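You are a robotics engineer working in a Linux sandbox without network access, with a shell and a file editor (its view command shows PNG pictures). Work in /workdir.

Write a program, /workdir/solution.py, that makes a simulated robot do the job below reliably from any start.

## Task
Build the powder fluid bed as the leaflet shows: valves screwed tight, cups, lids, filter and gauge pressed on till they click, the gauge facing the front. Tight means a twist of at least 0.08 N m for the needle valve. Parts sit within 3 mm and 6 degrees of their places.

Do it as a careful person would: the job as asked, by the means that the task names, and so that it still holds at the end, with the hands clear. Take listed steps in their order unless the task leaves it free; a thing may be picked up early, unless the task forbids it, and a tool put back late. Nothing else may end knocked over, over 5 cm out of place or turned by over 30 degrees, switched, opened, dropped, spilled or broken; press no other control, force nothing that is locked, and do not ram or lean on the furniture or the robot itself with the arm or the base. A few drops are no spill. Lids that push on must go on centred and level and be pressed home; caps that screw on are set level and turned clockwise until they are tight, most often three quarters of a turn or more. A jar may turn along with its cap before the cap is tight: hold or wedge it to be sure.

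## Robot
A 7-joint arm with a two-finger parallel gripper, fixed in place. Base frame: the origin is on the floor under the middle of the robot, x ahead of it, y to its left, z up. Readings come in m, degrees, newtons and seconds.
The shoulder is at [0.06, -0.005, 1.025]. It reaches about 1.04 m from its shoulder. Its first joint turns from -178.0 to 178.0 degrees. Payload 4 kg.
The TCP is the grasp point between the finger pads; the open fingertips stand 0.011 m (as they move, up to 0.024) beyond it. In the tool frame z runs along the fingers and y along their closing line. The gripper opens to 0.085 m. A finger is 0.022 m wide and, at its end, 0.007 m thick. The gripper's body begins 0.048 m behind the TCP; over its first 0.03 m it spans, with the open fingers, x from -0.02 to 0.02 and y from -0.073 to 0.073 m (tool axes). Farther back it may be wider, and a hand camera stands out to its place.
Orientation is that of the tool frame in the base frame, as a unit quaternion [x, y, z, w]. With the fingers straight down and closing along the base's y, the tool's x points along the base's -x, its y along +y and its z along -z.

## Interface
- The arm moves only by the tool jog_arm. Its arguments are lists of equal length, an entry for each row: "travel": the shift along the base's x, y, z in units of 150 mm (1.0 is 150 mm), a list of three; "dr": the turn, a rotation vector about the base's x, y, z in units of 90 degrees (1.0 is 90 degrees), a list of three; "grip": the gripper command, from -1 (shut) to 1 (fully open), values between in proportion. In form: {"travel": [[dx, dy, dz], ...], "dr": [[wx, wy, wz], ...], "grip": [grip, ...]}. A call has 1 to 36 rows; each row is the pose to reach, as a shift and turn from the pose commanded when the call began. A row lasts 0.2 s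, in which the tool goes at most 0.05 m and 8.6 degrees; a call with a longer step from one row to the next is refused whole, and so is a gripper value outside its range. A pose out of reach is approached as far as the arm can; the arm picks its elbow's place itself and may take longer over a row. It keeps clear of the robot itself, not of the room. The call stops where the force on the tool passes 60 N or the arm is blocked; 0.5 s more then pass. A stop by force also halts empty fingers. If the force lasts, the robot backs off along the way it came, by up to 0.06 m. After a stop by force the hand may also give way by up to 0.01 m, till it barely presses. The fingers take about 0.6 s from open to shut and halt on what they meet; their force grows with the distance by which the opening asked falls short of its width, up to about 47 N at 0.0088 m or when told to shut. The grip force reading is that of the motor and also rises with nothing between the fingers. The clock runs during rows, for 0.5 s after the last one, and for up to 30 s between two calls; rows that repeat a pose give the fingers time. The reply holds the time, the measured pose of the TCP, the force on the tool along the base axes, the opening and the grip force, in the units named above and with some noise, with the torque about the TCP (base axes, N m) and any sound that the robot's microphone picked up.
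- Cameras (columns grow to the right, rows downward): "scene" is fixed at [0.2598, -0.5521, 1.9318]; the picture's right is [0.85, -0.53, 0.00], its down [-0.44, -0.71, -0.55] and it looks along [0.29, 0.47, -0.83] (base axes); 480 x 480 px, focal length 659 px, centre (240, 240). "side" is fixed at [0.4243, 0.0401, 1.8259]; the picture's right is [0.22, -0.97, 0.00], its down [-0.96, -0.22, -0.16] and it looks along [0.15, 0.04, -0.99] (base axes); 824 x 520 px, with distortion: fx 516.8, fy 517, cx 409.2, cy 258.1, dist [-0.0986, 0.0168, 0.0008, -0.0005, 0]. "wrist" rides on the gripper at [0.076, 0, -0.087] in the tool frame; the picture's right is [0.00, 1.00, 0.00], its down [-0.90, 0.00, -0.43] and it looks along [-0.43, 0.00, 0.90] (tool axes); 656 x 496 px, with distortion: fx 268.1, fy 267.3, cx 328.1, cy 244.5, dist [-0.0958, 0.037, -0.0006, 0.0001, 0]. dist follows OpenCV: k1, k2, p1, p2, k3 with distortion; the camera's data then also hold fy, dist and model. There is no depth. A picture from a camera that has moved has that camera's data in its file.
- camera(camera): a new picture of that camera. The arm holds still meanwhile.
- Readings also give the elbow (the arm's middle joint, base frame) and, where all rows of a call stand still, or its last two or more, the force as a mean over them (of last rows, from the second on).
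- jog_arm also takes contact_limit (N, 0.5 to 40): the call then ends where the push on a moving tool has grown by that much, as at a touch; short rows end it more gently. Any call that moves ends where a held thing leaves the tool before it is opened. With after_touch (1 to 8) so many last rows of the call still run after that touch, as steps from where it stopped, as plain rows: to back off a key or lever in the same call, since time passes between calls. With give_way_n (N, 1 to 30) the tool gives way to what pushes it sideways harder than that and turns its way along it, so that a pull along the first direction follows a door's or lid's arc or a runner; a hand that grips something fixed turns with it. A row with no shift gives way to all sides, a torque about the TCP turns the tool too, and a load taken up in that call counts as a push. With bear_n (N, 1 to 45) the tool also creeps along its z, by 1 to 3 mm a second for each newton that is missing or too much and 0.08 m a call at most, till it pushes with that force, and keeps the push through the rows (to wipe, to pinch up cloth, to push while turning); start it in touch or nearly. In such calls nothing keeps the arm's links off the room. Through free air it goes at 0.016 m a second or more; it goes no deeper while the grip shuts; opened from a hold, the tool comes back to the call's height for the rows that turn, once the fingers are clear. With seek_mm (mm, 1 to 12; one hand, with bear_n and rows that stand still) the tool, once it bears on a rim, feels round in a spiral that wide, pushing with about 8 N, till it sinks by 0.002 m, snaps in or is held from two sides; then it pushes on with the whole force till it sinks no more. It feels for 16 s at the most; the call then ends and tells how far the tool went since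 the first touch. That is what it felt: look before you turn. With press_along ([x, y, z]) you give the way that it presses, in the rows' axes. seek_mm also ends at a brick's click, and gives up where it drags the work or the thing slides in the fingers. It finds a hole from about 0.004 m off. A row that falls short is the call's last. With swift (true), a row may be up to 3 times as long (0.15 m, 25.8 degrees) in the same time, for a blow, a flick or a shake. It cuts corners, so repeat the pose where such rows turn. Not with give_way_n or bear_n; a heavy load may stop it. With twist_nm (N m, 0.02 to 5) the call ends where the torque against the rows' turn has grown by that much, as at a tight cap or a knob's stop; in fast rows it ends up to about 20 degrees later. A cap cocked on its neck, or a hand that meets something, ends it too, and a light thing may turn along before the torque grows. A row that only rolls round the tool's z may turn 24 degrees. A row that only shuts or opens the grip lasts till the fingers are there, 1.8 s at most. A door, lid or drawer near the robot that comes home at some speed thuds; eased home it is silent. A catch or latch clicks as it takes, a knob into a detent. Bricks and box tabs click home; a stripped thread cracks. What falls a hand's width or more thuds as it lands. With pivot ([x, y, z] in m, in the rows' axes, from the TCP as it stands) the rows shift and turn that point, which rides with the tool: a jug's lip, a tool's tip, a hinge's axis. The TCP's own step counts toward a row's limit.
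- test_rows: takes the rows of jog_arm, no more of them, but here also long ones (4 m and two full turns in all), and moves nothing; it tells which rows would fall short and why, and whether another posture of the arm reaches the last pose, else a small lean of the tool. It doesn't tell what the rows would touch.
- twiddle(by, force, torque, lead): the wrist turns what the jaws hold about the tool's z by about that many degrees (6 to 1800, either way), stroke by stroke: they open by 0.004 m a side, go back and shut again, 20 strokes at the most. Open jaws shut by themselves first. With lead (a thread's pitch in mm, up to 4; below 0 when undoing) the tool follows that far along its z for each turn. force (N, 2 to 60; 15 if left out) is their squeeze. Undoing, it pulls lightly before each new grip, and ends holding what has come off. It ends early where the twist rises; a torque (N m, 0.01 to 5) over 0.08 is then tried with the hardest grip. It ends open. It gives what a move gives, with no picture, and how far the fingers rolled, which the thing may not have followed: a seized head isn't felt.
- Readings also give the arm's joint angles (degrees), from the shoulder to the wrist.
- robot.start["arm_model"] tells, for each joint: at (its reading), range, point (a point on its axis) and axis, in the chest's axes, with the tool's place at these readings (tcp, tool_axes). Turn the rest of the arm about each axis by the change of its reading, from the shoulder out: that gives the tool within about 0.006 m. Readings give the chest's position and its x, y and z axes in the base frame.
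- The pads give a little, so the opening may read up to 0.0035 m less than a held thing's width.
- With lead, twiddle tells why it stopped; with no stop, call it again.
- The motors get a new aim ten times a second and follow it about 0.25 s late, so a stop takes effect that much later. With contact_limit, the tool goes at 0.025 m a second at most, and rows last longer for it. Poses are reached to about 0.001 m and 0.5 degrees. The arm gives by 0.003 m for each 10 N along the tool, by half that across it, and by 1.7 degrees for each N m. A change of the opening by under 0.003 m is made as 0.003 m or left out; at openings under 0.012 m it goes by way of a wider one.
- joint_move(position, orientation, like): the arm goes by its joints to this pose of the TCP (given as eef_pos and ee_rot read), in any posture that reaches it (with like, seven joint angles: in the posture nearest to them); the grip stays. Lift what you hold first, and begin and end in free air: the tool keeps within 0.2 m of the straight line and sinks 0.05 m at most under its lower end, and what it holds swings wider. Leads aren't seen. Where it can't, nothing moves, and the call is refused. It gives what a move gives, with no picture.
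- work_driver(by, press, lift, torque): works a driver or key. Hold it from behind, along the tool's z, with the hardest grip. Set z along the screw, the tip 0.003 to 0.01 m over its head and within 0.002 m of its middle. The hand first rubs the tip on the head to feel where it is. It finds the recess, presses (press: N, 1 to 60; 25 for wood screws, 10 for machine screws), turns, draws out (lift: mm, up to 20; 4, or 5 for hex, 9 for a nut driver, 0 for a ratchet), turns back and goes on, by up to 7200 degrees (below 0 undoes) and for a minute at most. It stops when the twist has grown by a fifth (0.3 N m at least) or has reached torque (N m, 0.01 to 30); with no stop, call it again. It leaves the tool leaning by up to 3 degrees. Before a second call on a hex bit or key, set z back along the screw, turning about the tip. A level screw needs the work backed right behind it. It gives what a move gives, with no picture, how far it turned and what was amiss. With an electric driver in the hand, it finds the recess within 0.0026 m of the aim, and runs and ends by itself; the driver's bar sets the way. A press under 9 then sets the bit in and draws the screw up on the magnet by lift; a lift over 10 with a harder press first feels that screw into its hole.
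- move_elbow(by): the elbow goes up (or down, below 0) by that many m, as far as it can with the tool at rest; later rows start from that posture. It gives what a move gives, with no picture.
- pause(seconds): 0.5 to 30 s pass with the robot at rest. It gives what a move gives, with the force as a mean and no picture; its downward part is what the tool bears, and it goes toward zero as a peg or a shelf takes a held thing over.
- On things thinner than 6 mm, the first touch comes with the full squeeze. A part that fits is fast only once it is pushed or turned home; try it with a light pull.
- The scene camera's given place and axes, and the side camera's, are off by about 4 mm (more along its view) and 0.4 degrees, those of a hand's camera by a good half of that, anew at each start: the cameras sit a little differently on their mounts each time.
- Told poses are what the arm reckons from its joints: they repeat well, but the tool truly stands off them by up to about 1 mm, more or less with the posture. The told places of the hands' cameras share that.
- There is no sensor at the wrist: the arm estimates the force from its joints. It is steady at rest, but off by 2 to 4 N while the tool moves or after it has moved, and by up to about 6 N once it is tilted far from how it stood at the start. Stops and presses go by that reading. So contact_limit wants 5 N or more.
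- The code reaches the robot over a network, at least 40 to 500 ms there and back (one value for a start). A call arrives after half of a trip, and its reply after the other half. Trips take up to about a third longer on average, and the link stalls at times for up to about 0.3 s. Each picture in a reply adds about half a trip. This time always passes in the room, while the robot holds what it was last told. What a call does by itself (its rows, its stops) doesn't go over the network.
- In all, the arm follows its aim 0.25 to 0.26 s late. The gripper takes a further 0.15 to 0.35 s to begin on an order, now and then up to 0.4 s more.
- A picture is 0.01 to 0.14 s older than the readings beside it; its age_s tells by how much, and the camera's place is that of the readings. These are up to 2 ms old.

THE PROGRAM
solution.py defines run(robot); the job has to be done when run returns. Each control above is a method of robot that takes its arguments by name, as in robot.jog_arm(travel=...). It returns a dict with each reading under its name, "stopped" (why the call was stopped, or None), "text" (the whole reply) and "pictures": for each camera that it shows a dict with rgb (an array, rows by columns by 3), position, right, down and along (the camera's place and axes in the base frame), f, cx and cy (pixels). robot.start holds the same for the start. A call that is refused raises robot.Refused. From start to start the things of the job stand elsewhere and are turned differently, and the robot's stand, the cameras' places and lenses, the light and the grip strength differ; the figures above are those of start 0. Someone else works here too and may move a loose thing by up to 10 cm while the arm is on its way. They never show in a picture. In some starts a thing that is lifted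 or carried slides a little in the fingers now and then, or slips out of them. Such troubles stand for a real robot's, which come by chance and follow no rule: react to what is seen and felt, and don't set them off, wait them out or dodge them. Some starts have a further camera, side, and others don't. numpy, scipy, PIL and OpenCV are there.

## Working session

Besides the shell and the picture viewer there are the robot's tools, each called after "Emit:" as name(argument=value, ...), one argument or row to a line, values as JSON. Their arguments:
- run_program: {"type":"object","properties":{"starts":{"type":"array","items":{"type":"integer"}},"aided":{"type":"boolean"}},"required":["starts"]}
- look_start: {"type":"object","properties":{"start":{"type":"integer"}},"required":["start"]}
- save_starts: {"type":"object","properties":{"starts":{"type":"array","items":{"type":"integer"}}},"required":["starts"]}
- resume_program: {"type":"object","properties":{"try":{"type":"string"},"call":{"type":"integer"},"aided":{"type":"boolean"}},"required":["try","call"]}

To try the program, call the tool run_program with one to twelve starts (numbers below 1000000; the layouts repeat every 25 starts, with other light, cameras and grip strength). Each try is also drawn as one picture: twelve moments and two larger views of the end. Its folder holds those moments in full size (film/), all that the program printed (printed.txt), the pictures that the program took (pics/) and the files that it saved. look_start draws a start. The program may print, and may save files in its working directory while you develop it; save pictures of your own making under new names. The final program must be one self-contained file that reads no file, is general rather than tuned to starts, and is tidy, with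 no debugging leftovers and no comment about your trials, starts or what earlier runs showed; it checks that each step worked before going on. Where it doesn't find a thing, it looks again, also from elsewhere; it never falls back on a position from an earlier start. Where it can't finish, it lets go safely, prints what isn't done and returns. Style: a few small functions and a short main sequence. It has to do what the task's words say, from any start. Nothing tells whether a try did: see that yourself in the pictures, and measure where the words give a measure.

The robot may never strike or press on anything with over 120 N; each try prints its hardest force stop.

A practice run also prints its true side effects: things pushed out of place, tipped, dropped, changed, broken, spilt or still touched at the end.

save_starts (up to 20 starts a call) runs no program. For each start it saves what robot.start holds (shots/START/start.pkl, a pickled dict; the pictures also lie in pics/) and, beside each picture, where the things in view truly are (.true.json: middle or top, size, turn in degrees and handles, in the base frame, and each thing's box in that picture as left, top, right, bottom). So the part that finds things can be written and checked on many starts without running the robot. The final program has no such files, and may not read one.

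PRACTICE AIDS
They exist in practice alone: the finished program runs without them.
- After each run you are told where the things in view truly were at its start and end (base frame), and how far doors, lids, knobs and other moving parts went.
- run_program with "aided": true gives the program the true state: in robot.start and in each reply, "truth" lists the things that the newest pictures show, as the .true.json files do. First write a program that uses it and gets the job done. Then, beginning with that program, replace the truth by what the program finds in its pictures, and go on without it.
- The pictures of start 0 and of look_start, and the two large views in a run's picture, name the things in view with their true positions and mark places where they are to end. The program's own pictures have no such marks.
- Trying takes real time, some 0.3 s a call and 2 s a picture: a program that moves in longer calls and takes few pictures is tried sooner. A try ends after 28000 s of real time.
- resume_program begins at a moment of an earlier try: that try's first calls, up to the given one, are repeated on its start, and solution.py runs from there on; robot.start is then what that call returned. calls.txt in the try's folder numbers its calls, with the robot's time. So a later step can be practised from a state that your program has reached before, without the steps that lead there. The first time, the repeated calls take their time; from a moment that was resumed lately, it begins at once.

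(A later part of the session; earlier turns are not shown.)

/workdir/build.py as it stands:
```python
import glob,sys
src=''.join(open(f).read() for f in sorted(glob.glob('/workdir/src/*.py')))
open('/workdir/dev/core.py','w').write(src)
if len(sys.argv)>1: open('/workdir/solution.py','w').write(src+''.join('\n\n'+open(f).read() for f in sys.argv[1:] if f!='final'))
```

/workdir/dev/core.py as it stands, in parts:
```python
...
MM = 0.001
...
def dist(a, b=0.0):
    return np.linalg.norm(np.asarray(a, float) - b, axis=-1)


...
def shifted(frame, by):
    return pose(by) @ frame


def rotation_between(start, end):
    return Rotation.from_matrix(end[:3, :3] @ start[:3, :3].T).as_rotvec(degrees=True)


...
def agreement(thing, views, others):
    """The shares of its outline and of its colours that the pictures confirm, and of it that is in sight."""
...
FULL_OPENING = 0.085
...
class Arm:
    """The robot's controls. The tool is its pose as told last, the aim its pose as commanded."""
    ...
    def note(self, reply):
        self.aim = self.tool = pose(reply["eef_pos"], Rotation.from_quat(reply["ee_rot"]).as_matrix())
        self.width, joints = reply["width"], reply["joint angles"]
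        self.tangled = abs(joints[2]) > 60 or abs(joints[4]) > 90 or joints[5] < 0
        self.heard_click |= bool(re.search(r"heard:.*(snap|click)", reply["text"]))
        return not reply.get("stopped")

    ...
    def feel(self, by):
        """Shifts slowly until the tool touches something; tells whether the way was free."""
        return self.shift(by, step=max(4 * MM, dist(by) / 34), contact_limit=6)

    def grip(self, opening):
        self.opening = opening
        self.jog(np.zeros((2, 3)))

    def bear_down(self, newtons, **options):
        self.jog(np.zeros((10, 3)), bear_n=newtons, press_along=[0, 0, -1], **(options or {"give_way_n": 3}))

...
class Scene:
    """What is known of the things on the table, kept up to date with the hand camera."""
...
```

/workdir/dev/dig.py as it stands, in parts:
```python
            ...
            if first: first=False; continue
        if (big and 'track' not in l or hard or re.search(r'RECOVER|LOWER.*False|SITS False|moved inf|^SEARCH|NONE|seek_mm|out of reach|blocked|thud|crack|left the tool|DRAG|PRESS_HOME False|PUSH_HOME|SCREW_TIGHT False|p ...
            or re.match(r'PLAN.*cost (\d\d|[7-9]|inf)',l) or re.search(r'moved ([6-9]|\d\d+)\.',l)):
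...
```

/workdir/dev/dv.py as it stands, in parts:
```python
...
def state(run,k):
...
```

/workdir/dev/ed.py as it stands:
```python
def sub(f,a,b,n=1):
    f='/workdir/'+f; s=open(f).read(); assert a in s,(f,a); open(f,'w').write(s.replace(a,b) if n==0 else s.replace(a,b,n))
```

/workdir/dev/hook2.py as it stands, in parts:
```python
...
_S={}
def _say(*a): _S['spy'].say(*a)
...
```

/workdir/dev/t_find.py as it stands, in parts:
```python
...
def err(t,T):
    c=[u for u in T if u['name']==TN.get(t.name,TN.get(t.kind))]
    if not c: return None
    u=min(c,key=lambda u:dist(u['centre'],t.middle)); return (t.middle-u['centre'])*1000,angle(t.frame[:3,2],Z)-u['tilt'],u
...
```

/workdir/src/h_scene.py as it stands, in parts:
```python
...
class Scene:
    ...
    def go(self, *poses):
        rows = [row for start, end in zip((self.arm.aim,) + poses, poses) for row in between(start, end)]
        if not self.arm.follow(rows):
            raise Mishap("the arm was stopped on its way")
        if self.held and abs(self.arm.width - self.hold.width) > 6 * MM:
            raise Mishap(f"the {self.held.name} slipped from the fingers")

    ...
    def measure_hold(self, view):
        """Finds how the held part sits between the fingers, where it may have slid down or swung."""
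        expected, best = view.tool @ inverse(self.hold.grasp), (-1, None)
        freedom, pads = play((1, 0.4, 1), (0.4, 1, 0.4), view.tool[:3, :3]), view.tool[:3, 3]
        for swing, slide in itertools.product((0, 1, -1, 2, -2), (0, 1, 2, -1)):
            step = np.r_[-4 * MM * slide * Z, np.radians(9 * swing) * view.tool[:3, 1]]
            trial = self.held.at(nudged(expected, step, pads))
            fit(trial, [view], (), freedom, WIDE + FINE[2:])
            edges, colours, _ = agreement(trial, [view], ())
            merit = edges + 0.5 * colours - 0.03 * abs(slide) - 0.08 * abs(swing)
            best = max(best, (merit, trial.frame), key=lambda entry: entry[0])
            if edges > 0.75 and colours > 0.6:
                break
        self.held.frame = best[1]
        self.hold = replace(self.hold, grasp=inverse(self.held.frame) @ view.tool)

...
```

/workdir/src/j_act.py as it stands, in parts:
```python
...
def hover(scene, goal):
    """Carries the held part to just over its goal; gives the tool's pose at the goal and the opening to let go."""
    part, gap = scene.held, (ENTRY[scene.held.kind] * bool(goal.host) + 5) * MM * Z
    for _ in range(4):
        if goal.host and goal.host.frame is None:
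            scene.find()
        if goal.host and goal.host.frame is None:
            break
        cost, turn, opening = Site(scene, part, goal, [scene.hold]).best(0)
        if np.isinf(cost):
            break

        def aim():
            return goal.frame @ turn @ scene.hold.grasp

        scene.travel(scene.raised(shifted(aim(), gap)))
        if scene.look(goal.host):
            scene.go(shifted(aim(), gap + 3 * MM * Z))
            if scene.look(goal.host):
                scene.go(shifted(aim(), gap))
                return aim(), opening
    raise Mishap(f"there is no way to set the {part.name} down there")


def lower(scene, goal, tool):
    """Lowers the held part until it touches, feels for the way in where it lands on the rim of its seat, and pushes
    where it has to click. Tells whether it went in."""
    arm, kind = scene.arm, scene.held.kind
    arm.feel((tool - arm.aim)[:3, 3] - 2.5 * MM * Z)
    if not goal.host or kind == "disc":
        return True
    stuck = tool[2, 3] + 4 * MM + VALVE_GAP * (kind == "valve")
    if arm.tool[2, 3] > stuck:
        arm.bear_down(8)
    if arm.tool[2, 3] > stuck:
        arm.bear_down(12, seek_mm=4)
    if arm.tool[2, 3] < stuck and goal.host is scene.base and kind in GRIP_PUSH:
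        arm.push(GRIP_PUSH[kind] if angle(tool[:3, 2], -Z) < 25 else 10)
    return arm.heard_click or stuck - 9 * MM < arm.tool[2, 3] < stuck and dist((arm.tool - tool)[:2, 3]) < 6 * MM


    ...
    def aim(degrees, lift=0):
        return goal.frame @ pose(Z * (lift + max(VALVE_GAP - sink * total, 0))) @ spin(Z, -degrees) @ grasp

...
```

```bash
cd /workdir; python3 - <<'E'
import sys; sys.path.insert(0,'dev')
from ed import sub
sub('src/h_scene.py','itertools.product((0, 1, -1, 2, -2), (0, 1, 2, -1))','itertools.product((0, 1, -1, 2, -2), (0, 1, 2, -1, 3, 4, 5, 6, 7))')
sub('src/h_scene.py','0.03 * abs(slide)','0.02 * abs(slide)')
sub('src/j_act.py','''            scene.go(shifted(aim(), gap + 3 * MM * Z))
''','''            scene.go(shifted(aim(), gap + 25 * MM * Z))
            scene.arm.feel(-22 * MM * Z)
''')
sub('src/j_act.py','''    if arm.tool[2, 3] > stuck:
        arm.bear_down(8)
    if arm.tool[2, 3] > stuck:
''','''    if arm.tool[2, 3] > stuck and not arm.heard_click:
        arm.bear_down(8)
    if arm.tool[2, 3] > stuck and not arm.heard_click:
''')
E
python3 build.py; cd dev; cat > t_hold.py <<'E'
from dv import *
import re
# replays measure_hold with the hold as it was before the picture
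for d in sorted(sum([glob.glob(f'/workdir/runs/{r}*') for r in sys.argv[1:]],[])):
    run=d.split('/')[-1]; k=0
    for l in open(d+'/log.txt'):
        m=re.match(r'#\d+ pic (\d+)',l)
        if m: k=int(m[1])
        m=re.match(r'  hold (.*) shift\(tool\) (\[.*?\]) rot (\[.*?\]) (\[.*?\]) (err.*)',l)
        if m and (eval(m[4])[0]<=.75 or eval(m[4])[1]<=.6):
            v,sc=state(run,k); t=time.time(); sc.measure_hold(v); dt=time.time()-t
            c=[u for u in v.truth if sc.held.kind in u['name'].split()[-1:]]; u=min(c,key=lambda u:dist(u['centre'],sc.held.middle)) if c else None
            print(run,k,m[1],m[4],m[5],'->',np.round(agreement(sc.held,[v],()),2).tolist(),u and ((sc.held.middle-u['centre'])*1000).round(1).tolist(),f'{dt:.1f}s')
E
python3 t_hold.py 016 020 021
```

```text
016_start62 33 disc [0.85, 0.6, 0.95] err[0.7, 0.9, 1.5] tilt 2/1 -> [0.86, 0.62, 0.94] [0.8, 1.0, 1.8] 0.0s
016_start62 48 green cup [0.66, 0.94, 0.97] err[1.1, 1.7, 0.6] tilt 0/0 -> [0.65, 0.95, 0.97] [1.1, 1.7, 0.6] 2.5s
016_start62 49 green cup [0.71, 0.92, 0.96] err[1.2, 1.2, 0.5] tilt 0/0 -> [0.71, 0.92, 0.96] [1.2, 1.2, 0.5] 2.9s
016_start62 82 orange cup [0.72, 0.99, 0.98] err[0.7, 0.3, -0.3] tilt 0/0 -> [0.71, 0.99, 0.98] [0.7, 0.3, -0.3] 2.3s
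016_start62 89 green lid [0.72, 0.97, 0.62] err[1.0, 1.2, -0.0] tilt 0/1 -> [0.74, 0.97, 0.62] [1.0, 1.2, -0.0] 1.4s
016_start62 93 purple lid [0.72, 0.96, 0.63] err[0.9, 0.7, -0.2] tilt 0/0 -> [0.73, 0.95, 0.62] [1.0, 0.7, -0.0] 0.1s
016_start62 94 purple lid [0.74, 0.95, 0.63] err[0.5, 1.7, 0.1] tilt 1/0 -> [0.75, 0.95, 0.63] [0.5, 1.7, 0.0] 0.0s
016_start62 129 filter [0.68, 0.82, 0.95] err[-0.9, 0.4, -3.1] tilt 2/1 -> [0.65, 0.86, 0.97] [-2.0, 0.3, -5.9] 1.6s
016_start63 53 purple cup [0.67, 0.89, 0.97] err[-0.9, 0.2, 0.1] tilt 0/0 -> [0.68, 0.9, 0.97] [-0.9, 0.2, -0.0] 2.3s
016_start63 54 purple cup [0.72, 0.85, 0.97] err[-0.8, -0.4, 0.7] tilt 0/0 -> [0.75, 0.88, 0.97] [-0.9, -0.4, 0.4] 2.2s
016_start63 59 green cup [0.69, 0.88, 0.97] err[-0.4, -0.2, -0.0] tilt 0/0 -> [0.7, 0.87, 0.97] [-0.4, -0.2, -0.0] 2.3s
016_start63 60 green cup [0.73, 0.89, 0.98] err[-0.2, -0.7, 0.3] tilt 0/0 -> [0.72, 0.89, 0.97] [-0.2, -0.7, 0.3] 2.3s
016_start64 33 disc [0.87, 0.51, 0.96] err[1.2, -0.7, 0.6] tilt 2/0 -> [0.88, 0.52, 0.96] [1.6, -0.8, 1.1] 0.9s
016_start64 34 disc [0.88, 0.57, 0.98] err[1.9, -1.1, 1.2] tilt 1/2 -> [0.9, 0.57, 0.96] [1.4, -1.0, 0.6] 0.9s
016_start64 38 disc [0.95, 0.5, 0.95] err[0.5, -1.5, -0.2] tilt 2/0 -> [0.9, 0.48, 0.96] [1.0, -1.5, 0.4] 1.1s
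016_start64 39 disc [0.88, 0.53, 0.96] err[1.4, -1.2, 0.5] tilt 1/2 -> [0.88, 0.55, 0.98] [1.1, -1.2, 0.2] 1.0s
016_start64 43 disc [0.9, 0.55, 0.95] err[1.2, -0.6, 0.2] tilt 2/0 -> [0.93, 0.54, 0.94] [1.7, -0.7, 0.9] 1.0s
016_start64 44 disc [0.91, 0.52, 0.97] err[0.9, -0.8, 0.8] tilt 1/2 -> [0.95, 0.53, 0.96] [1.0, -0.9, 0.9] 1.0s
016_start64 48 disc [0.89, 0.51, 0.97] err[1.5, -0.5, 0.7] tilt 3/0 -> [0.89, 0.56, 0.96] [1.2, -0.3, 0.2] 1.2s
016_start64 49 disc [0.9, 0.55, 0.99] err[1.8, -0.9, 1.0] tilt 1/2 -> [0.9, 0.54, 0.99] [1.9, -0.9, 1.1] 1.0s
016_start64 54 green cup [0.74, 0.97, 0.98] err[1.0, -0.7, 0.2] tilt 0/1 -> [0.75, 0.97, 0.98] [1.0, -0.7, 0.2] 2.5s
016_start64 59 orange cup [0.69, 0.94, 0.98] err[1.6, -0.6, 0.6] tilt 0/0 -> [0.69, 0.93, 0.98] [1.6, -0.6, 0.7] 3.0s
016_start64 60 orange cup [0.75, 0.92, 0.96] err[1.5, -0.6, -0.3] tilt 0/0 -> [0.76, 0.92, 0.96] [1.4, -0.6, -0.3] 0.1s
016_start64 64 purple cup [0.73, 0.88, 0.88] err[1.1, -0.8, -0.1] tilt 89/89 -> [0.74, 0.87, 0.87] [1.1, -0.8, -0.1] 2.7s
016_start64 65 purple cup [0.7, 0.86, 0.92] err[1.2, -1.0, -0.4] tilt 90/90 -> [0.7, 0.86, 0.92] [1.2, -1.0, -0.4] 2.3s
016_start64 78 green lid [0.69, 0.97, 0.61] err[1.5, -1.3, 0.3] tilt 0/1 -> [0.69, 0.97, 0.61] [1.5, -1.3, 0.4] 1.4s
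016_start64 83 orange lid [0.72, 0.99, 0.64] err[1.8, -1.1, -0.2] tilt 0/0 -> [0.72, 0.99, 0.64] [1.8, -1.1, -0.2] 1.3s
016_start64 84 orange lid [0.74, 0.96, 0.62] err[1.3, -0.9, 0.6] tilt 0/0 -> [0.73, 0.99, 0.61] [1.1, -0.8, 0.2] 0.1s
016_start64 88 purple lid [0.73, 0.99, 0.64] err[1.1, -0.8, -0.2] tilt 1/0 -> [0.72, 0.99, 0.64] [1.2, -0.9, -0.2] 1.2s
016_start64 93 filter [0.74, 0.84, 0.95] err[0.8, -0.6, -1.7] tilt 1/0 -> [0.73, 0.82, 0.95] [0.9, -0.7, -1.2] 1.6s
016_start64 94 filter [0.75, 0.85, 0.98] err[0.5, -0.8, -2.7] tilt 1/0 -> [0.8, 0.87, 0.96] [0.3, -0.7, -3.5] 0.0s
016_start64 99 gauge [0.88, 0.25, 0.98] err[0.3, -0.7, 0.3] tilt 0/1 -> [0.89, 0.27, 0.98] [0.4, -0.9, 0.3] 1.9s
016_start64 100 gauge [0.85, 0.26, 0.98] err[0.8, -1.1, 0.4] tilt 0/1 -> [0.86, 0.24, 0.98] [0.8, -1.1, 0.4] 1.9s
016_start65 49 green lid [0.72, 0.97, 0.58] err[0.0, -0.5, -0.6] tilt 0/0 -> [0.71, 0.97, 0.57] [0.0, -0.5, -0.6] 1.3s
016_start65 50 green lid [0.72, 0.98, 0.58] err[0.9, -1.2, 1.2] tilt 0/0 -> [0.73, 0.97, 0.58] [0.9, -1.2, 1.3] 0.7s
016_start65 63 green cup [0.75, 0.84, 0.96] err[-0.6, -0.3, 0.5] tilt 1/1 -> [0.75, 0.84, 0.96] [-0.6, -0.3, 0.3] 2.4s
016_start65 69 orange cup [0.75, 0.87, 0.92] err[-0.0, -0.5, -0.2] tilt 1/0 -> [0.75, 0.89, 0.92] [-0.0, -0.6, -0.2] 0.1s
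016_start65 80 purple cup [0.65, 0.86, 0.78] err[-0.4, -1.3, -0.3] tilt 88/86 -> [0.67, 0.88, 0.78] [-0.5, -1.4, -0.6] 1.9s
016_start65 81 purple cup [0.62, 0.88, 0.77] err[-0.2, -2.5, -0.8] tilt 90/88 -> [0.65, 0.9, 0.78] [-0.1, -2.7, -1.3] 2.2s
016_start65 116 gauge [0.73, 0.94, 0.99] err[-0.7, -1.3, -0.9] tilt 1/1 -> [0.89, 0.95, 0.94] [-0.8, -0.7, -1.8] 0.1s
016_start66 28 purple lid [0.65, 0.92, 0.64] err[2.0, 0.2, 0.2] tilt 1/1 -> [0.65, 0.93, 0.61] [2.3, 0.2, 0.7] 1.6s
016_start66 32 orange lid [0.69, 0.96, 0.61] err[1.8, 1.1, 0.7] tilt 0/0 -> [0.69, 0.94, 0.61] [1.9, 1.1, 0.9] 0.5s
016_start66 33 orange lid [0.68, 0.98, 0.61] err[0.9, 1.2, 1.2] tilt 1/0 -> [0.7, 0.98, 0.62] [0.9, 1.1, 1.0] 1.3s
016_start66 68 purple cup [0.72, 0.59, 0.96] err[0.9, 1.1, -0.3] tilt 0/0 -> [0.71, 0.59, 0.96] [0.9, 1.1, -0.3] 2.4s
016_start66 69 purple cup [0.74, 0.61, 0.98] err[0.4, 0.5, 0.3] tilt 0/0 -> [0.74, 0.61, 0.98] [0.4, 0.4, 0.3] 2.4s
016_start66 74 orange cup [0.66, 0.85, 0.95] err[0.5, 0.3, -1.0] tilt 0/0 -> [0.66, 0.84, 0.95] [0.5, 0.3, -1.0] 2.5s
016_start66 80 green lid [0.7, 0.93, 0.64] err[0.6, 1.3, -0.3] tilt 0/0 -> [0.69, 0.92, 0.64] [0.6, 1.3, -0.3] 1.3s
016_start66 81 green lid [0.69, 0.9, 0.67] err[0.9, 0.9, -0.9] tilt 0/0 -> [0.72, 0.9, 0.62] [1.2, 0.9, -0.3] 1.4s
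016_start66 85 purple lid [0.72, 0.82, 0.62] err[0.2, 0.6, 0.2] tilt 1/0 -> [0.74, 0.84, 0.64] [-0.0, 0.6, -0.3] 1.4s
016_start66 86 purple lid [0.67, 0.78, 0.64] err[1.7, 0.8, 0.4] tilt 0/0 -> [0.63, 0.78, 0.67] [2.2, 0.9, 1.1] 1.3s
016_start66 104 filter [0.71, 0.73, 0.92] err[0.2, 1.2, 0.2] tilt 1/2 -> [0.74, 0.69, 0.93] [0.7, 1.7, 1.6] 1.6s
016_start67 38 disc [0.92, 0.59, 0.94] err[-0.3, -0.6, 0.4] tilt 2/0 -> [0.93, 0.57, 0.95] [0.1, -0.6, 0.9] 0.9s
016_start67 39 disc [0.92, 0.58, 0.94] err[-0.3, -1.3, 0.6] tilt 0/2 -> [0.9, 0.59, 0.94] [-0.3, -1.4, 0.5] 0.1s
016_start67 53 green cup [0.69, 0.93, 0.95] err[-0.2, -0.4, -0.2] tilt 1/1 -> [0.68, 0.94, 0.95] [-0.1, -0.4, -0.2] 2.4s
016_start67 54 green cup [0.71, 0.93, 0.95] err[0.1, -0.9, 0.3] tilt 0/1 -> [0.72, 0.94, 0.95] [0.1, -0.9, 0.4] 2.5s
016_start67 59 purple cup [0.67, 0.83, 0.96] err[0.0, -1.4, 0.4] tilt 0/0 -> [0.68, 0.83, 0.97] [0.1, -1.5, 0.4] 2.6s
016_start67 60 purple cup [0.68, 0.82, 0.97] err[0.5, -1.2, 0.4] tilt 0/0 -> [0.69, 0.81, 0.97] [0.5, -1.2, 0.4] 2.3s
016_start67 70 orange lid [0.67, 0.93, 0.63] err[0.1, -1.3, 0.5] tilt 1/1 -> [0.68, 0.92, 0.61] [0.2, -1.3, 0.8] 1.5s
016_start67 71 orange lid [0.66, 0.92, 0.61] err[-0.0, -1.3, 0.7] tilt 1/1 -> [0.66, 0.92, 0.58] [0.0, -1.2, 0.9] 1.4s
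016_start67 75 green lid [0.7, 0.86, 0.59] err[-0.1, -1.3, 0.0] tilt 1/0 -> [0.74, 0.86, 0.59] [0.0, -1.4, 0.2] 1.4s
016_start67 76 green lid [0.74, 0.9, 0.63] err[0.4, -1.6, 1.0] tilt 1/2 -> [0.74, 0.88, 0.63] [0.3, -1.5, 0.7] 1.5s
016_start67 80 purple lid [0.74, 0.96, 0.62] err[0.2, -1.1, 0.2] tilt 0/0 -> [0.74, 0.96, 0.62] [0.2, -1.2, 0.3] 1.4s
016_start67 81 purple lid [0.72, 0.97, 0.59] err[-0.2, -1.2, -0.1] tilt 0/0 -> [0.73, 0.96, 0.6] [-0.2, -1.2, -0.0] 1.4s
016_start67 85 filter [0.69, 0.81, 0.9] err[-0.5, -1.1, -0.9] tilt 1/0 -> [0.77, 0.81, 0.9] [-0.8, -1.6, -1.0] 0.0s
016_start67 92 gauge [0.74, 0.96, 0.9] err[-0.6, -1.3, -0.2] tilt 1/1 -> [0.74, 0.97, 0.9] [-0.6, -1.4, -0.3] 1.8s
020_start69 52 green cup [0.74, 0.95, 0.97] err[-0.4, -1.4, -0.3] tilt 0/0 -> [0.74, 0.95, 0.97] [-0.4, -1.4, -0.3] 2.7s
020_start69 53 green cup [0.73, 0.94, 0.97] err[-0.1, -0.4, 0.6] tilt 0/0 -> [0.73, 0.93, 0.97] [-0.1, -0.4, 0.6] 2.5s
020_start69 57 orange cup [0.75, 0.92, 0.95] err[-0.4, -0.8, 0.3] tilt 0/0 -> [0.75, 0.92, 0.95] [-0.4, -0.8, 0.3] 2.8s
020_start69 70 green lid [0.74, 0.88, 0.59] err[0.1, -0.4, 0.1] tilt 1/1 -> [0.77, 0.88, 0.58] [0.1, -0.4, 0.1] 0.0s
020_start69 75 purple lid [0.68, 0.99, 0.58] err[0.3, -1.3, -1.0] tilt 0/1 -> [0.69, 0.99, 0.57] [0.2, -1.3, -1.1] 1.9s
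020_start69 80 orange lid [0.73, 0.97, 0.61] err[0.2, -0.5, -0.1] tilt 1/0 -> [0.74, 0.97, 0.59] [0.2, -0.6, -0.2] 0.7s
020_start69 85 filter [0.74, 0.87, 0.97] err[-3.2, -0.2, -5.1] tilt 3/1 -> [0.73, 0.87, 0.95] [-3.3, -0.2, -5.3] 2.2s
020_start69 86 filter [0.74, 0.85, 0.95] err[-0.4, -1.0, -1.7] tilt 3/3 -> [0.75, 0.83, 0.97] [-0.2, -1.0, -1.1] 0.0s
020_start70 48 green cup [0.71, 0.97, 0.98] err[-0.9, -0.1, 0.9] tilt 1/1 -> [0.71, 0.97, 0.98] [-0.9, -0.1, 0.9] 3.2s
020_start70 49 green cup [0.72, 0.97, 0.98] err[-0.9, 0.3, 0.8] tilt 0/0 -> [0.72, 0.96, 0.98] [-0.9, 0.3, 0.8] 2.4s
020_start70 53 orange cup [0.67, 0.96, 0.98] err[-1.1, 0.3, 0.7] tilt 0/0 -> [0.67, 0.95, 0.98] [-1.0, 0.3, 0.7] 2.7s
020_start70 54 orange cup [0.71, 0.95, 0.97] err[-0.8, -0.2, 0.5] tilt 0/0 -> [0.76, 0.94, 0.97] [-0.9, -0.2, 0.1] 0.1s
020_start70 66 green lid [0.72, 0.88, 0.64] err[-0.3, 0.3, -0.4] tilt 1/1 -> [0.71, 0.87, 0.6] [-0.1, 0.2, 0.2] 1.3s
020_start70 71 purple lid [0.75, 0.93, 0.62] err[-0.3, -0.1, 0.6] tilt 0/0 -> [0.77, 0.92, 0.66] [-0.2, -0.1, 1.0] 0.1s
020_start70 72 purple lid [0.7, 0.94, 0.65] err[-0.0, 0.1, 0.2] tilt 0/0 -> [0.7, 0.95, 0.59] [-0.4, 0.1, -0.4] 1.4s
020_start70 76 orange lid [0.74, 0.98, 0.58] err[-0.9, -0.3, 0.4] tilt 0/0 -> [0.76, 0.96, 0.59] [-0.6, -0.3, 0.9] 0.1s
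020_start70 77 orange lid [0.73, 0.97, 0.59] err[-0.1, 0.5, 1.0] tilt 0/0 -> [0.78, 0.93, 0.62] [0.2, 0.5, 1.5] 0.1s
020_start70 87 gauge [0.74, 0.75, 0.92] err[0.4, 0.5, 1.8] tilt 3/1 -> [0.75, 0.79, 0.94] [0.5, 0.0, 0.2] 0.0s
020_start71 48 green cup [0.7, 0.91, 0.95] err[-0.9, 0.3, 0.1] tilt 0/0 -> [0.7, 0.92, 0.95] [-0.9, 0.3, 0.1] 2.6s
020_start71 49 green cup [0.74, 0.91, 0.94] err[-1.3, 0.7, 0.2] tilt 0/0 -> [0.74, 0.92, 0.94] [-1.3, 0.7, 0.3] 2.6s
020_start71 61 orange cup [0.82, 0.6, 0.99] err[-0.8, 0.1, 0.2] tilt 1/1 -> [0.81, 0.61, 0.99] [-0.8, 0.1, 0.2] 0.1s
020_start71 69 purple lid [0.72, 0.99, 0.64] err[-0.6, 0.3, 0.0] tilt 0/0 -> [0.71, 0.99, 0.65] [-0.6, 0.3, -0.0] 1.4s
020_start72 33 disc [0.91, 0.59, 0.95] err[-1.5, -1.5, -0.4] tilt 2/0 -> [0.9, 0.6, 0.94] [-2.4, -1.6, -1.7] 0.4s
020_start72 34 disc [0.98, 0.55, 0.94] err[-1.7, -0.9, -0.4] tilt 1/2 -> [0.96, 0.53, 0.94] [-1.9, -0.9, -0.6] 1.0s
020_start72 43 disc [0.89, 0.47, 0.95] err[-1.5, -1.3, -0.8] tilt 2/0 -> [0.88, 0.49, 0.95] [-1.8, -1.4, -1.1] 1.0s
020_start72 44 disc [0.92, 0.51, 0.95] err[-2.1, -0.7, -1.3] tilt 1/2 -> [0.94, 0.52, 0.94] [-2.1, -0.7, -1.2] 1.0s
020_start72 48 orange cup [0.69, 0.88, 0.97] err[-0.7, -0.7, 0.2] tilt 0/0 -> [0.7, 0.91, 0.95] [-0.9, -0.7, -0.7] 2.4s
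020_start72 74 purple lid [0.68, 0.82, 0.64] err[-1.0, -0.6, 0.7] tilt 1/0 -> [0.68, 0.85, 0.64] [-0.6, -0.7, 1.4] 1.4s
020_start72 75 purple lid [0.69, 0.83, 0.64] err[0.1, -1.2, 1.2] tilt 1/1 -> [0.71, 0.81, 0.66] [0.1, -1.1, 1.1] 1.3s
020_start72 85 green lid [0.71, 0.98, 0.59] err[-1.2, -0.4, 0.8] tilt 0/1 -> [0.73, 0.98, 0.58] [-1.5, -0.4, -0.0] 1.3s
020_start72 89 filter [0.64, 0.79, 0.93] err[-1.2, -0.8, -0.6] tilt 2/2 -> [0.75, 0.79, 0.92] [-0.6, -0.8, 0.6] 1.7s
020_start73 48 green cup [0.63, 0.96, 0.95] err[-1.1, -0.9, -0.0] tilt 0/0 -> [0.63, 0.95, 0.95] [-1.1, -1.0, -0.1] 3.1s
020_start73 49 green cup [0.7, 0.94, 0.95] err[-1.3, -0.7, 0.3] tilt 0/0 -> [0.7, 0.94, 0.95] [-1.3, -0.7, 0.3] 2.3s
020_start73 71 green lid [0.75, 0.99, 0.61] err[-0.9, -1.2, 0.0] tilt 0/0 -> [0.77, 0.97, 0.6] [-0.7, -1.2, 0.8] 0.1s
020_start73 95 filter [0.72, 0.68, 0.95] err[-2.3, -2.0, 0.3] tilt 2/1 -> [0.74, 0.74, 0.94] [-0.7, -1.5, 0.7] 1.8s
020_start73 96 filter [0.74, 0.73, 0.96] err[-1.3, -1.5, 1.3] tilt 0/1 -> [0.75, 0.72, 0.97] [-0.6, -1.3, -0.8] 1.7s
020_start74 67 green lid [0.72, 0.97, 0.6] err[-1.2, -0.8, -0.6] tilt 0/1 -> [0.72, 0.97, 0.61] [-1.2, -0.8, -0.7] 1.3s
020_start74 76 orange lid [0.74, 0.97, 0.59] err[-1.0, -0.4, -0.0] tilt 0/0 -> [0.74, 0.98, 0.59] [-1.0, -0.4, -0.1] 1.3s
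020_start74 81 filter [0.71, 0.82, 0.96] err[-0.7, -1.0, -1.4] tilt 1/2 -> [0.72, 0.82, 0.96] [-0.8, -1.0, -1.8] 1.8s
020_start74 82 filter [0.71, 0.83, 0.96] err[-0.5, -1.2, -1.8] tilt 0/1 -> [0.74, 0.83, 0.96] [-0.5, -1.4, -1.7] 2.1s
021_start75 53 green cup [0.71, 0.5, 0.92] err[0.6, 0.1, 3.7] tilt 0/0 -> [0.79, 0.6, 0.92] [0.2, 0.4, 0.5] 0.1s
021_start75 58 purple cup [0.69, 0.88, 0.94] err[0.7, -0.2, -0.9] tilt 1/1 -> [0.68, 0.89, 0.93] [0.7, -0.2, -1.0] 2.4s
021_start75 66 orange cup [0.67, 0.91, 0.92] err[0.1, -0.3, -0.9] tilt 0/0 -> [0.68, 0.91, 0.93] [0.1, -0.3, -0.8] 2.5s
021_start75 74 green lid [0.69, 0.92, 0.61] err[0.7, -0.1, -0.6] tilt 0/0 -> [0.67, 0.93, 0.6] [0.7, -0.1, -0.7] 1.3s
021_start75 75 green lid [0.72, 0.88, 0.63] err[1.7, -0.0, -0.6] tilt 3/0 -> [0.71, 0.88, 0.63] [1.5, -0.1, -1.2] 1.8s
021_start75 85 orange lid [0.72, 0.95, 0.61] err[1.7, -0.2, 0.5] tilt 0/1 -> [0.75, 0.94, 0.62] [1.8, -0.2, 0.7] 1.3s
021_start75 89 gauge [0.58, 0.62, 0.96] err[2.3, -0.1, -2.7] tilt 1/5 -> [0.64, 0.59, 0.94] [2.2, 0.4, -1.5] 2.9s
021_start75 103 filter [0.62, 0.59, 0.94] err[-0.6, -0.9, 0.5] tilt 0/1 -> [0.7, 0.66, 0.96] [4.2, -0.5, -6.4] 1.8s
021_start75 104 filter [0.75, 0.71, 0.94] err[-0.2, 0.0, 0.5] tilt 0/1 -> [0.77, 0.71, 0.94] [-0.2, 0.0, 0.5] 0.0s
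021_start76 33 disc [0.82, 0.51, 0.95] err[-0.2, -1.5, -0.2] tilt 2/1 -> [0.83, 0.51, 0.94] [-0.8, -1.7, -1.1] 1.2s
021_start76 39 disc [0.95, 0.58, 0.95] err[-1.2, -2.3, 0.0] tilt 3/1 -> [0.93, 0.59, 0.94] [-1.5, -2.3, -0.3] 1.0s
021_start76 43 disc [0.85, 0.32, 0.95] err[-1.2, -1.6, -0.1] tilt 1/1 -> [0.87, 0.33, 0.95] [-1.1, -1.7, 0.0] 1.0s
021_start76 44 disc [0.95, 0.26, 0.95] err[-0.8, -2.0, -0.9] tilt 2/1 -> [0.97, 0.26, 0.95] [-0.6, -2.1, -0.5] 1.2s
021_start76 48 purple cup [0.66, 0.88, 0.95] err[-0.4, -1.8, -0.3] tilt 0/0 -> [0.67, 0.87, 0.95] [-0.4, -1.9, -0.3] 2.4s
021_start76 49 purple cup [0.7, 0.87, 0.96] err[-0.9, -1.9, 0.1] tilt 0/0 -> [0.68, 0.85, 0.96] [-0.8, -2.0, 0.5] 2.6s
021_start76 53 orange cup [0.65, 0.94, 0.97] err[-1.0, -1.7, -0.5] tilt 0/0 -> [0.65, 0.94, 0.97] [-1.0, -1.8, -0.5] 2.6s
021_start76 54 orange cup [0.7, 0.94, 0.96] err[-1.0, -1.6, 0.1] tilt 0/0 -> [0.74, 0.93, 0.97] [-1.1, -1.6, -0.5] 2.5s
021_start76 66 purple lid [0.72, 0.95, 0.58] err[0.3, -2.0, 0.3] tilt 0/0 -> [0.75, 0.94, 0.58] [0.2, -2.1, 0.4] 0.0s
021_start76 71 green lid [0.7, 0.97, 0.58] err[-1.0, -1.5, -0.5] tilt 1/0 -> [0.71, 0.97, 0.58] [-1.0, -1.5, -0.8] 1.3s
021_start76 72 green lid [0.73, 0.97, 0.59] err[-0.4, -0.9, -0.9] tilt 0/1 -> [0.72, 0.97, 0.6] [-0.4, -1.0, -1.0] 1.3s
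021_start76 76 orange lid [0.73, 0.98, 0.57] err[-0.5, -1.7, -0.1] tilt 1/0 -> [0.74, 0.99, 0.58] [-0.5, -1.7, -0.0] 1.3s
021_start76 77 orange lid [0.72, 0.97, 0.58] err[-0.8, -1.6, 0.5] tilt 0/1 -> [0.73, 0.97, 0.58] [-0.8, -1.5, 0.5] 1.4s
021_start76 82 filter [0.74, 0.75, 0.95] err[-1.2, -2.1, -0.7] tilt 0/2 -> [0.75, 0.74, 0.94] [-1.2, -2.1, -0.8] 0.2s
021_start77 60 disc [0.89, 0.45, 0.97] err[-2.2, -1.4, -1.4] tilt 2/0 -> [0.91, 0.46, 0.96] [-2.7, -1.5, -1.9] 1.0s
021_start77 61 disc [1.0, 0.58, 0.96] err[-2.2, -1.7, -1.4] tilt 1/2 -> [1.0, 0.58, 0.96] [-2.2, -1.7, -1.4] 1.2s
021_start77 71 disc [0.98, 0.6, 0.96] err[-2.2, -2.1, -0.6] tilt 1/2 -> [0.98, 0.59, 0.95] [-2.4, -2.1, -0.9] 0.4s
021_start77 75 purple cup [0.71, 0.88, 0.98] err[-1.9, -1.3, -0.9] tilt 0/0 -> [0.68, 0.87, 0.97] [-1.7, -1.2, -0.2] 2.3s
021_start77 76 purple cup [0.72, 0.87, 0.96] err[-1.3, -1.4, 0.4] tilt 0/0 -> [0.76, 0.85, 0.96] [-1.5, -1.4, -0.0] 0.1s
021_start77 80 green cup [0.68, 0.92, 0.98] err[-1.8, -1.4, -0.1] tilt 0/0 -> [0.69, 0.93, 0.98] [-2.0, -1.4, -0.5] 2.5s
021_start77 81 green cup [0.74, 0.94, 0.97] err[-2.3, -1.4, -0.7] tilt 0/0 -> [0.73, 0.94, 0.97] [-2.3, -1.4, -0.6] 2.4s
021_start77 85 orange cup [0.75, 0.9, 0.95] err[-1.4, -1.9, 0.1] tilt 0/0 -> [0.75, 0.91, 0.94] [-1.4, -1.9, 0.1] 2.4s
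021_start77 105 filter [0.68, 0.81, 0.97] err[-1.7, -1.4, -0.3] tilt 2/2 -> [0.74, 0.81, 0.97] [-1.0, -1.4, 1.8] 1.6s
021_start79 48 green cup [0.73, 0.93, 0.96] err[-0.2, 0.6, -0.1] tilt 0/0 -> [0.69, 0.92, 0.96] [-0.1, 0.7, 0.2] 2.4s
021_start79 49 green cup [0.73, 0.91, 0.96] err[0.2, 0.8, -0.1] tilt 0/0 -> [0.73, 0.91, 0.96] [0.2, 0.8, -0.1] 2.3s
021_start79 53 purple cup [0.71, 0.82, 0.99] err[0.0, 0.6, 0.1] tilt 0/0 -> [0.74, 0.81, 0.99] [0.0, 0.7, -0.0] 2.5s
021_start79 63 purple lid [0.72, 0.84, 0.61] err[0.5, 0.8, -0.2] tilt 0/0 -> [0.76, 0.82, 0.6] [0.8, 0.9, 0.1] 0.0s
021_start79 69 orange lid [0.75, 0.98, 0.63] err[1.7, 0.6, 0.8] tilt 0/1 -> [0.76, 0.98, 0.63] [1.7, 0.6, 0.8] 0.0s
021_start79 73 green lid [0.71, 0.97, 0.64] err[1.6, 0.9, 0.7] tilt 1/0 -> [0.73, 0.98, 0.61] [1.3, 0.8, -0.3] 0.5s
021_start79 74 green lid [0.72, 0.98, 0.59] err[0.7, 0.5, 0.2] tilt 0/1 -> [0.72, 0.98, 0.6] [0.6, 0.5, -0.1] 1.2s
021_start81 54 green cup [0.73, 0.94, 0.97] err[-0.9, -0.2, 0.5] tilt 0/0 -> [0.72, 0.94, 0.97] [-0.9, -0.2, 0.5] 2.4s
021_start81 59 purple cup [0.74, 0.91, 0.96] err[-1.1, -0.7, 0.1] tilt 0/0 -> [0.73, 0.91, 0.96] [-1.1, -0.7, 0.1] 2.4s
021_start81 60 purple cup [0.71, 0.91, 0.95] err[-0.7, -0.0, 0.5] tilt 0/0 -> [0.71, 0.9, 0.96] [-0.7, 0.0, 0.5] 2.7s
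021_start81 64 orange cup [0.65, 0.91, 0.96] err[-1.1, -1.0, 0.7] tilt 0/0 -> [0.68, 0.92, 0.96] [-1.0, -1.0, 0.9] 2.5s
021_start81 65 orange cup [0.69, 0.91, 0.96] err[-0.8, -0.2, 0.6] tilt 0/0 -> [0.69, 0.9, 0.96] [-0.8, -0.2, 0.6] 2.6s
021_start81 69 green lid [0.73, 0.97, 0.62] err[-1.0, -0.1, -0.9] tilt 1/1 -> [0.72, 0.98, 0.6] [-0.9, -0.2, -0.5] 1.3s
021_start81 70 green lid [0.72, 0.99, 0.6] err[-1.4, -0.5, -0.4] tilt 0/1 -> [0.72, 0.97, 0.61] [-1.4, -0.5, -0.2] 1.4s
021_start81 74 purple lid [0.66, 0.95, 0.61] err[-0.3, -0.5, -0.4] tilt 1/0 -> [0.66, 0.96, 0.61] [-0.3, -0.6, -0.5] 1.4s
021_start81 79 orange lid [0.63, 0.98, 0.6] err[-0.7, -0.7, 0.5] tilt 1/0 -> [0.67, 0.96, 0.64] [-0.3, -0.8, 1.7] 1.3s
021_start81 80 orange lid [0.69, 0.92, 0.59] err[0.4, -0.7, 1.1] tilt 1/1 -> [0.69, 0.92, 0.6] [0.5, -0.7, 1.2] 1.6s
021_start81 85 gauge [0.71, 0.99, 0.91] err[0.1, 0.4, 1.3] tilt 0/1 -> [0.74, 0.97, 0.94] [-0.3, 0.4, 0.8] 1.1s
021_start81 89 filter [0.64, 0.65, 0.9] err[1.3, -2.1, -2.7] tilt 3/0 -> [0.74, 0.67, 0.89] [2.1, -2.8, -6.1] 1.6s
021_start81 90 filter [0.71, 0.65, 0.96] err[-0.4, -0.8, 1.6] tilt 3/3 -> [0.79, 0.65, 0.97] [-0.9, -0.6, 3.7] 0.1s
021_start82 48 green cup [0.73, 0.86, 0.92] err[-0.1, 0.9, 0.2] tilt 1/1 -> [0.73, 0.88, 0.91] [-0.1, 0.9, -0.1] 2.4s
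021_start82 53 orange cup [0.7, 0.94, 0.91] err[-0.3, 0.6, -0.6] tilt 0/0 -> [0.7, 0.94, 0.89] [-0.3, 0.7, -0.6] 2.3s
021_start82 84 green lid [0.75, 0.99, 0.58] err[0.2, 0.9, -0.1] tilt 0/0 -> [0.74, 0.99, 0.57] [0.1, 0.9, -0.2] 1.3s
021_start82 85 green lid [0.7, 0.98, 0.57] err[0.0, 1.3, 0.3] tilt 0/0 -> [0.71, 0.98, 0.57] [-0.0, 1.3, 0.3] 1.3s
021_start82 89 filter [0.73, 0.81, 0.96] err[-0.8, 0.5, -1.0] tilt 0/2 -> [0.73, 0.81, 0.95] [-0.9, 0.5, -1.3] 1.6s
021_start82 90 filter [0.69, 0.82, 0.94] err[-0.6, 0.2, -1.6] tilt 0/1 -> [0.71, 0.82, 0.94] [-0.7, 0.2, -2.0] 1.9s
021_start93 48 green cup [0.69, 0.9, 0.96] err[0.3, -0.7, 0.5] tilt 0/0 -> [0.68, 0.9, 0.97] [0.2, -0.7, 0.4] 3.4s
021_start93 49 green cup [0.75, 0.91, 0.97] err[-0.0, -0.9, 0.2] tilt 0/0 -> [0.75, 0.9, 0.97] [-0.0, -1.0, 0.2] 0.1s
021_start93 53 purple cup [0.73, 0.88, 0.97] err[0.5, -1.0, 1.1] tilt 0/0 -> [0.73, 0.88, 0.97] [0.5, -1.1, 1.1] 2.6s
021_start93 54 purple cup [0.74, 0.88, 0.97] err[0.8, -0.9, 0.3] tilt 0/0 -> [0.74, 0.87, 0.97] [0.7, -0.9, 0.3] 2.4s
021_start93 58 orange cup [0.67, 0.91, 0.96] err[0.6, -0.9, -0.1] tilt 0/0 -> [0.67, 0.91, 0.96] [0.6, -0.8, -0.1] 2.4s
021_start93 59 orange cup [0.74, 0.89, 0.97] err[-0.1, -1.1, -0.8] tilt 0/0 -> [0.71, 0.91, 0.96] [0.1, -1.1, 0.1] 2.5s
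021_start93 63 orange lid [0.72, 0.9, 0.61] err[1.2, -1.1, 1.0] tilt 2/0 -> [0.72, 0.9, 0.6] [1.3, -1.1, 1.1] 1.5s
021_start93 64 orange lid [0.74, 0.92, 0.59] err[0.5, -0.3, 0.8] tilt 1/2 -> [0.73, 0.92, 0.59] [0.5, -0.3, 0.7] 1.3s
021_start93 68 green lid [0.69, 0.77, 0.59] err[1.0, -0.7, 0.9] tilt 1/0 -> [0.7, 0.76, 0.6] [1.0, -0.7, 1.1] 1.4s
021_start93 69 green lid [0.72, 0.78, 0.57] err[0.7, -0.6, 1.2] tilt 1/1 -> [0.74, 0.8, 0.58] [0.8, -0.6, 1.5] 1.3s
021_start93 73 purple lid [0.7, 0.87, 0.63] err[0.5, -0.5, 1.2] tilt 2/0 -> [0.69, 0.87, 0.63] [0.5, -0.5, 1.2] 0.3s
021_start93 79 filter [0.75, 0.83, 0.91] err[-1.4, -1.4, -4.4] tilt 6/1 -> [0.67, 0.78, 0.9] [-0.4, -1.1, -1.6] 1.7s
021_start93 83 gauge [0.5, 0.68, 0.9] err[-0.5, 0.8, 23.7] tilt 0/2 -> [0.91, 1.0, 0.89] [0.9, -0.0, 1.5] 0.5s
021_start93 84 gauge [0.64, 0.92, 0.87] err[-5.2, 1.4, 14.9] tilt 9/1 -> [0.95, 1.0, 0.88] [-2.5, 0.3, -0.0] 0.2s
```

```bash
cd /workdir
cat > dev/hook_drop.py <<'E'
_rng=[None]; _follow=Arm.follow; _init=Scene.__init__
def _i(s,arm): _init(s,arm); _S['scene']=s; _rng[0]=np.random.default_rng(int(__import__('os').getcwd().split('start')[-1])+7)
Scene.__init__=_i
def _f(a,tools):
    s=_S['scene']
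    if s.held and len(tools)>9 and _S.setdefault('drops',0)<5 and _rng[0].random()<(.2 if len(s.things)>14 else .33):
        _S['drops']+=1; k=int(_rng[0].integers(3,len(tools)+1)) if _rng[0].random()<.5 else len(tools)-int(_rng[0].integers(1,6))
        if k>20: _follow(a,tools[:k-20]); tools=tools[k-20:]; k=20
        rows=(tools+[tools[-1]]*4)[:k+3]; g=float(np.clip(2*(a.width+.009)/FULL_OPENING-1,-1,1)); k0=max(k-1,0)
        a.note(a.robot.jog_arm(travel=[((r-a.aim)[:3,3]/.15).tolist() for r in rows],dr=[(rotation_between(a.aim,r)/90).tolist() for r in rows],grip=[-1.]*k0+[g]*(len(rows)-k0)))
        a.grip(0); _say('TESTDROP',s.held.name,(a.tool[:3,3]*1000).round()); return False
    return _follow(a,tools)
Arm.follow=_f
E
sed -i 's/r.RECOVER|/r'"'"'TESTDROP|RECOVER|/' dev/dig.py; sed -i 's/|PUSH_HOME/|PUSH_HOME False/' dev/dig.py; grep -n TESTDROP dev/dig.py | cut -c1-90; python3 build.py dev/hook.py dev/hook2.py dev/hook_drop.py
```

```text
13:        if (big and 'track' not in l or hard or re.search(r'TESTDROP|RECOVER|LOWER.*Fal
```

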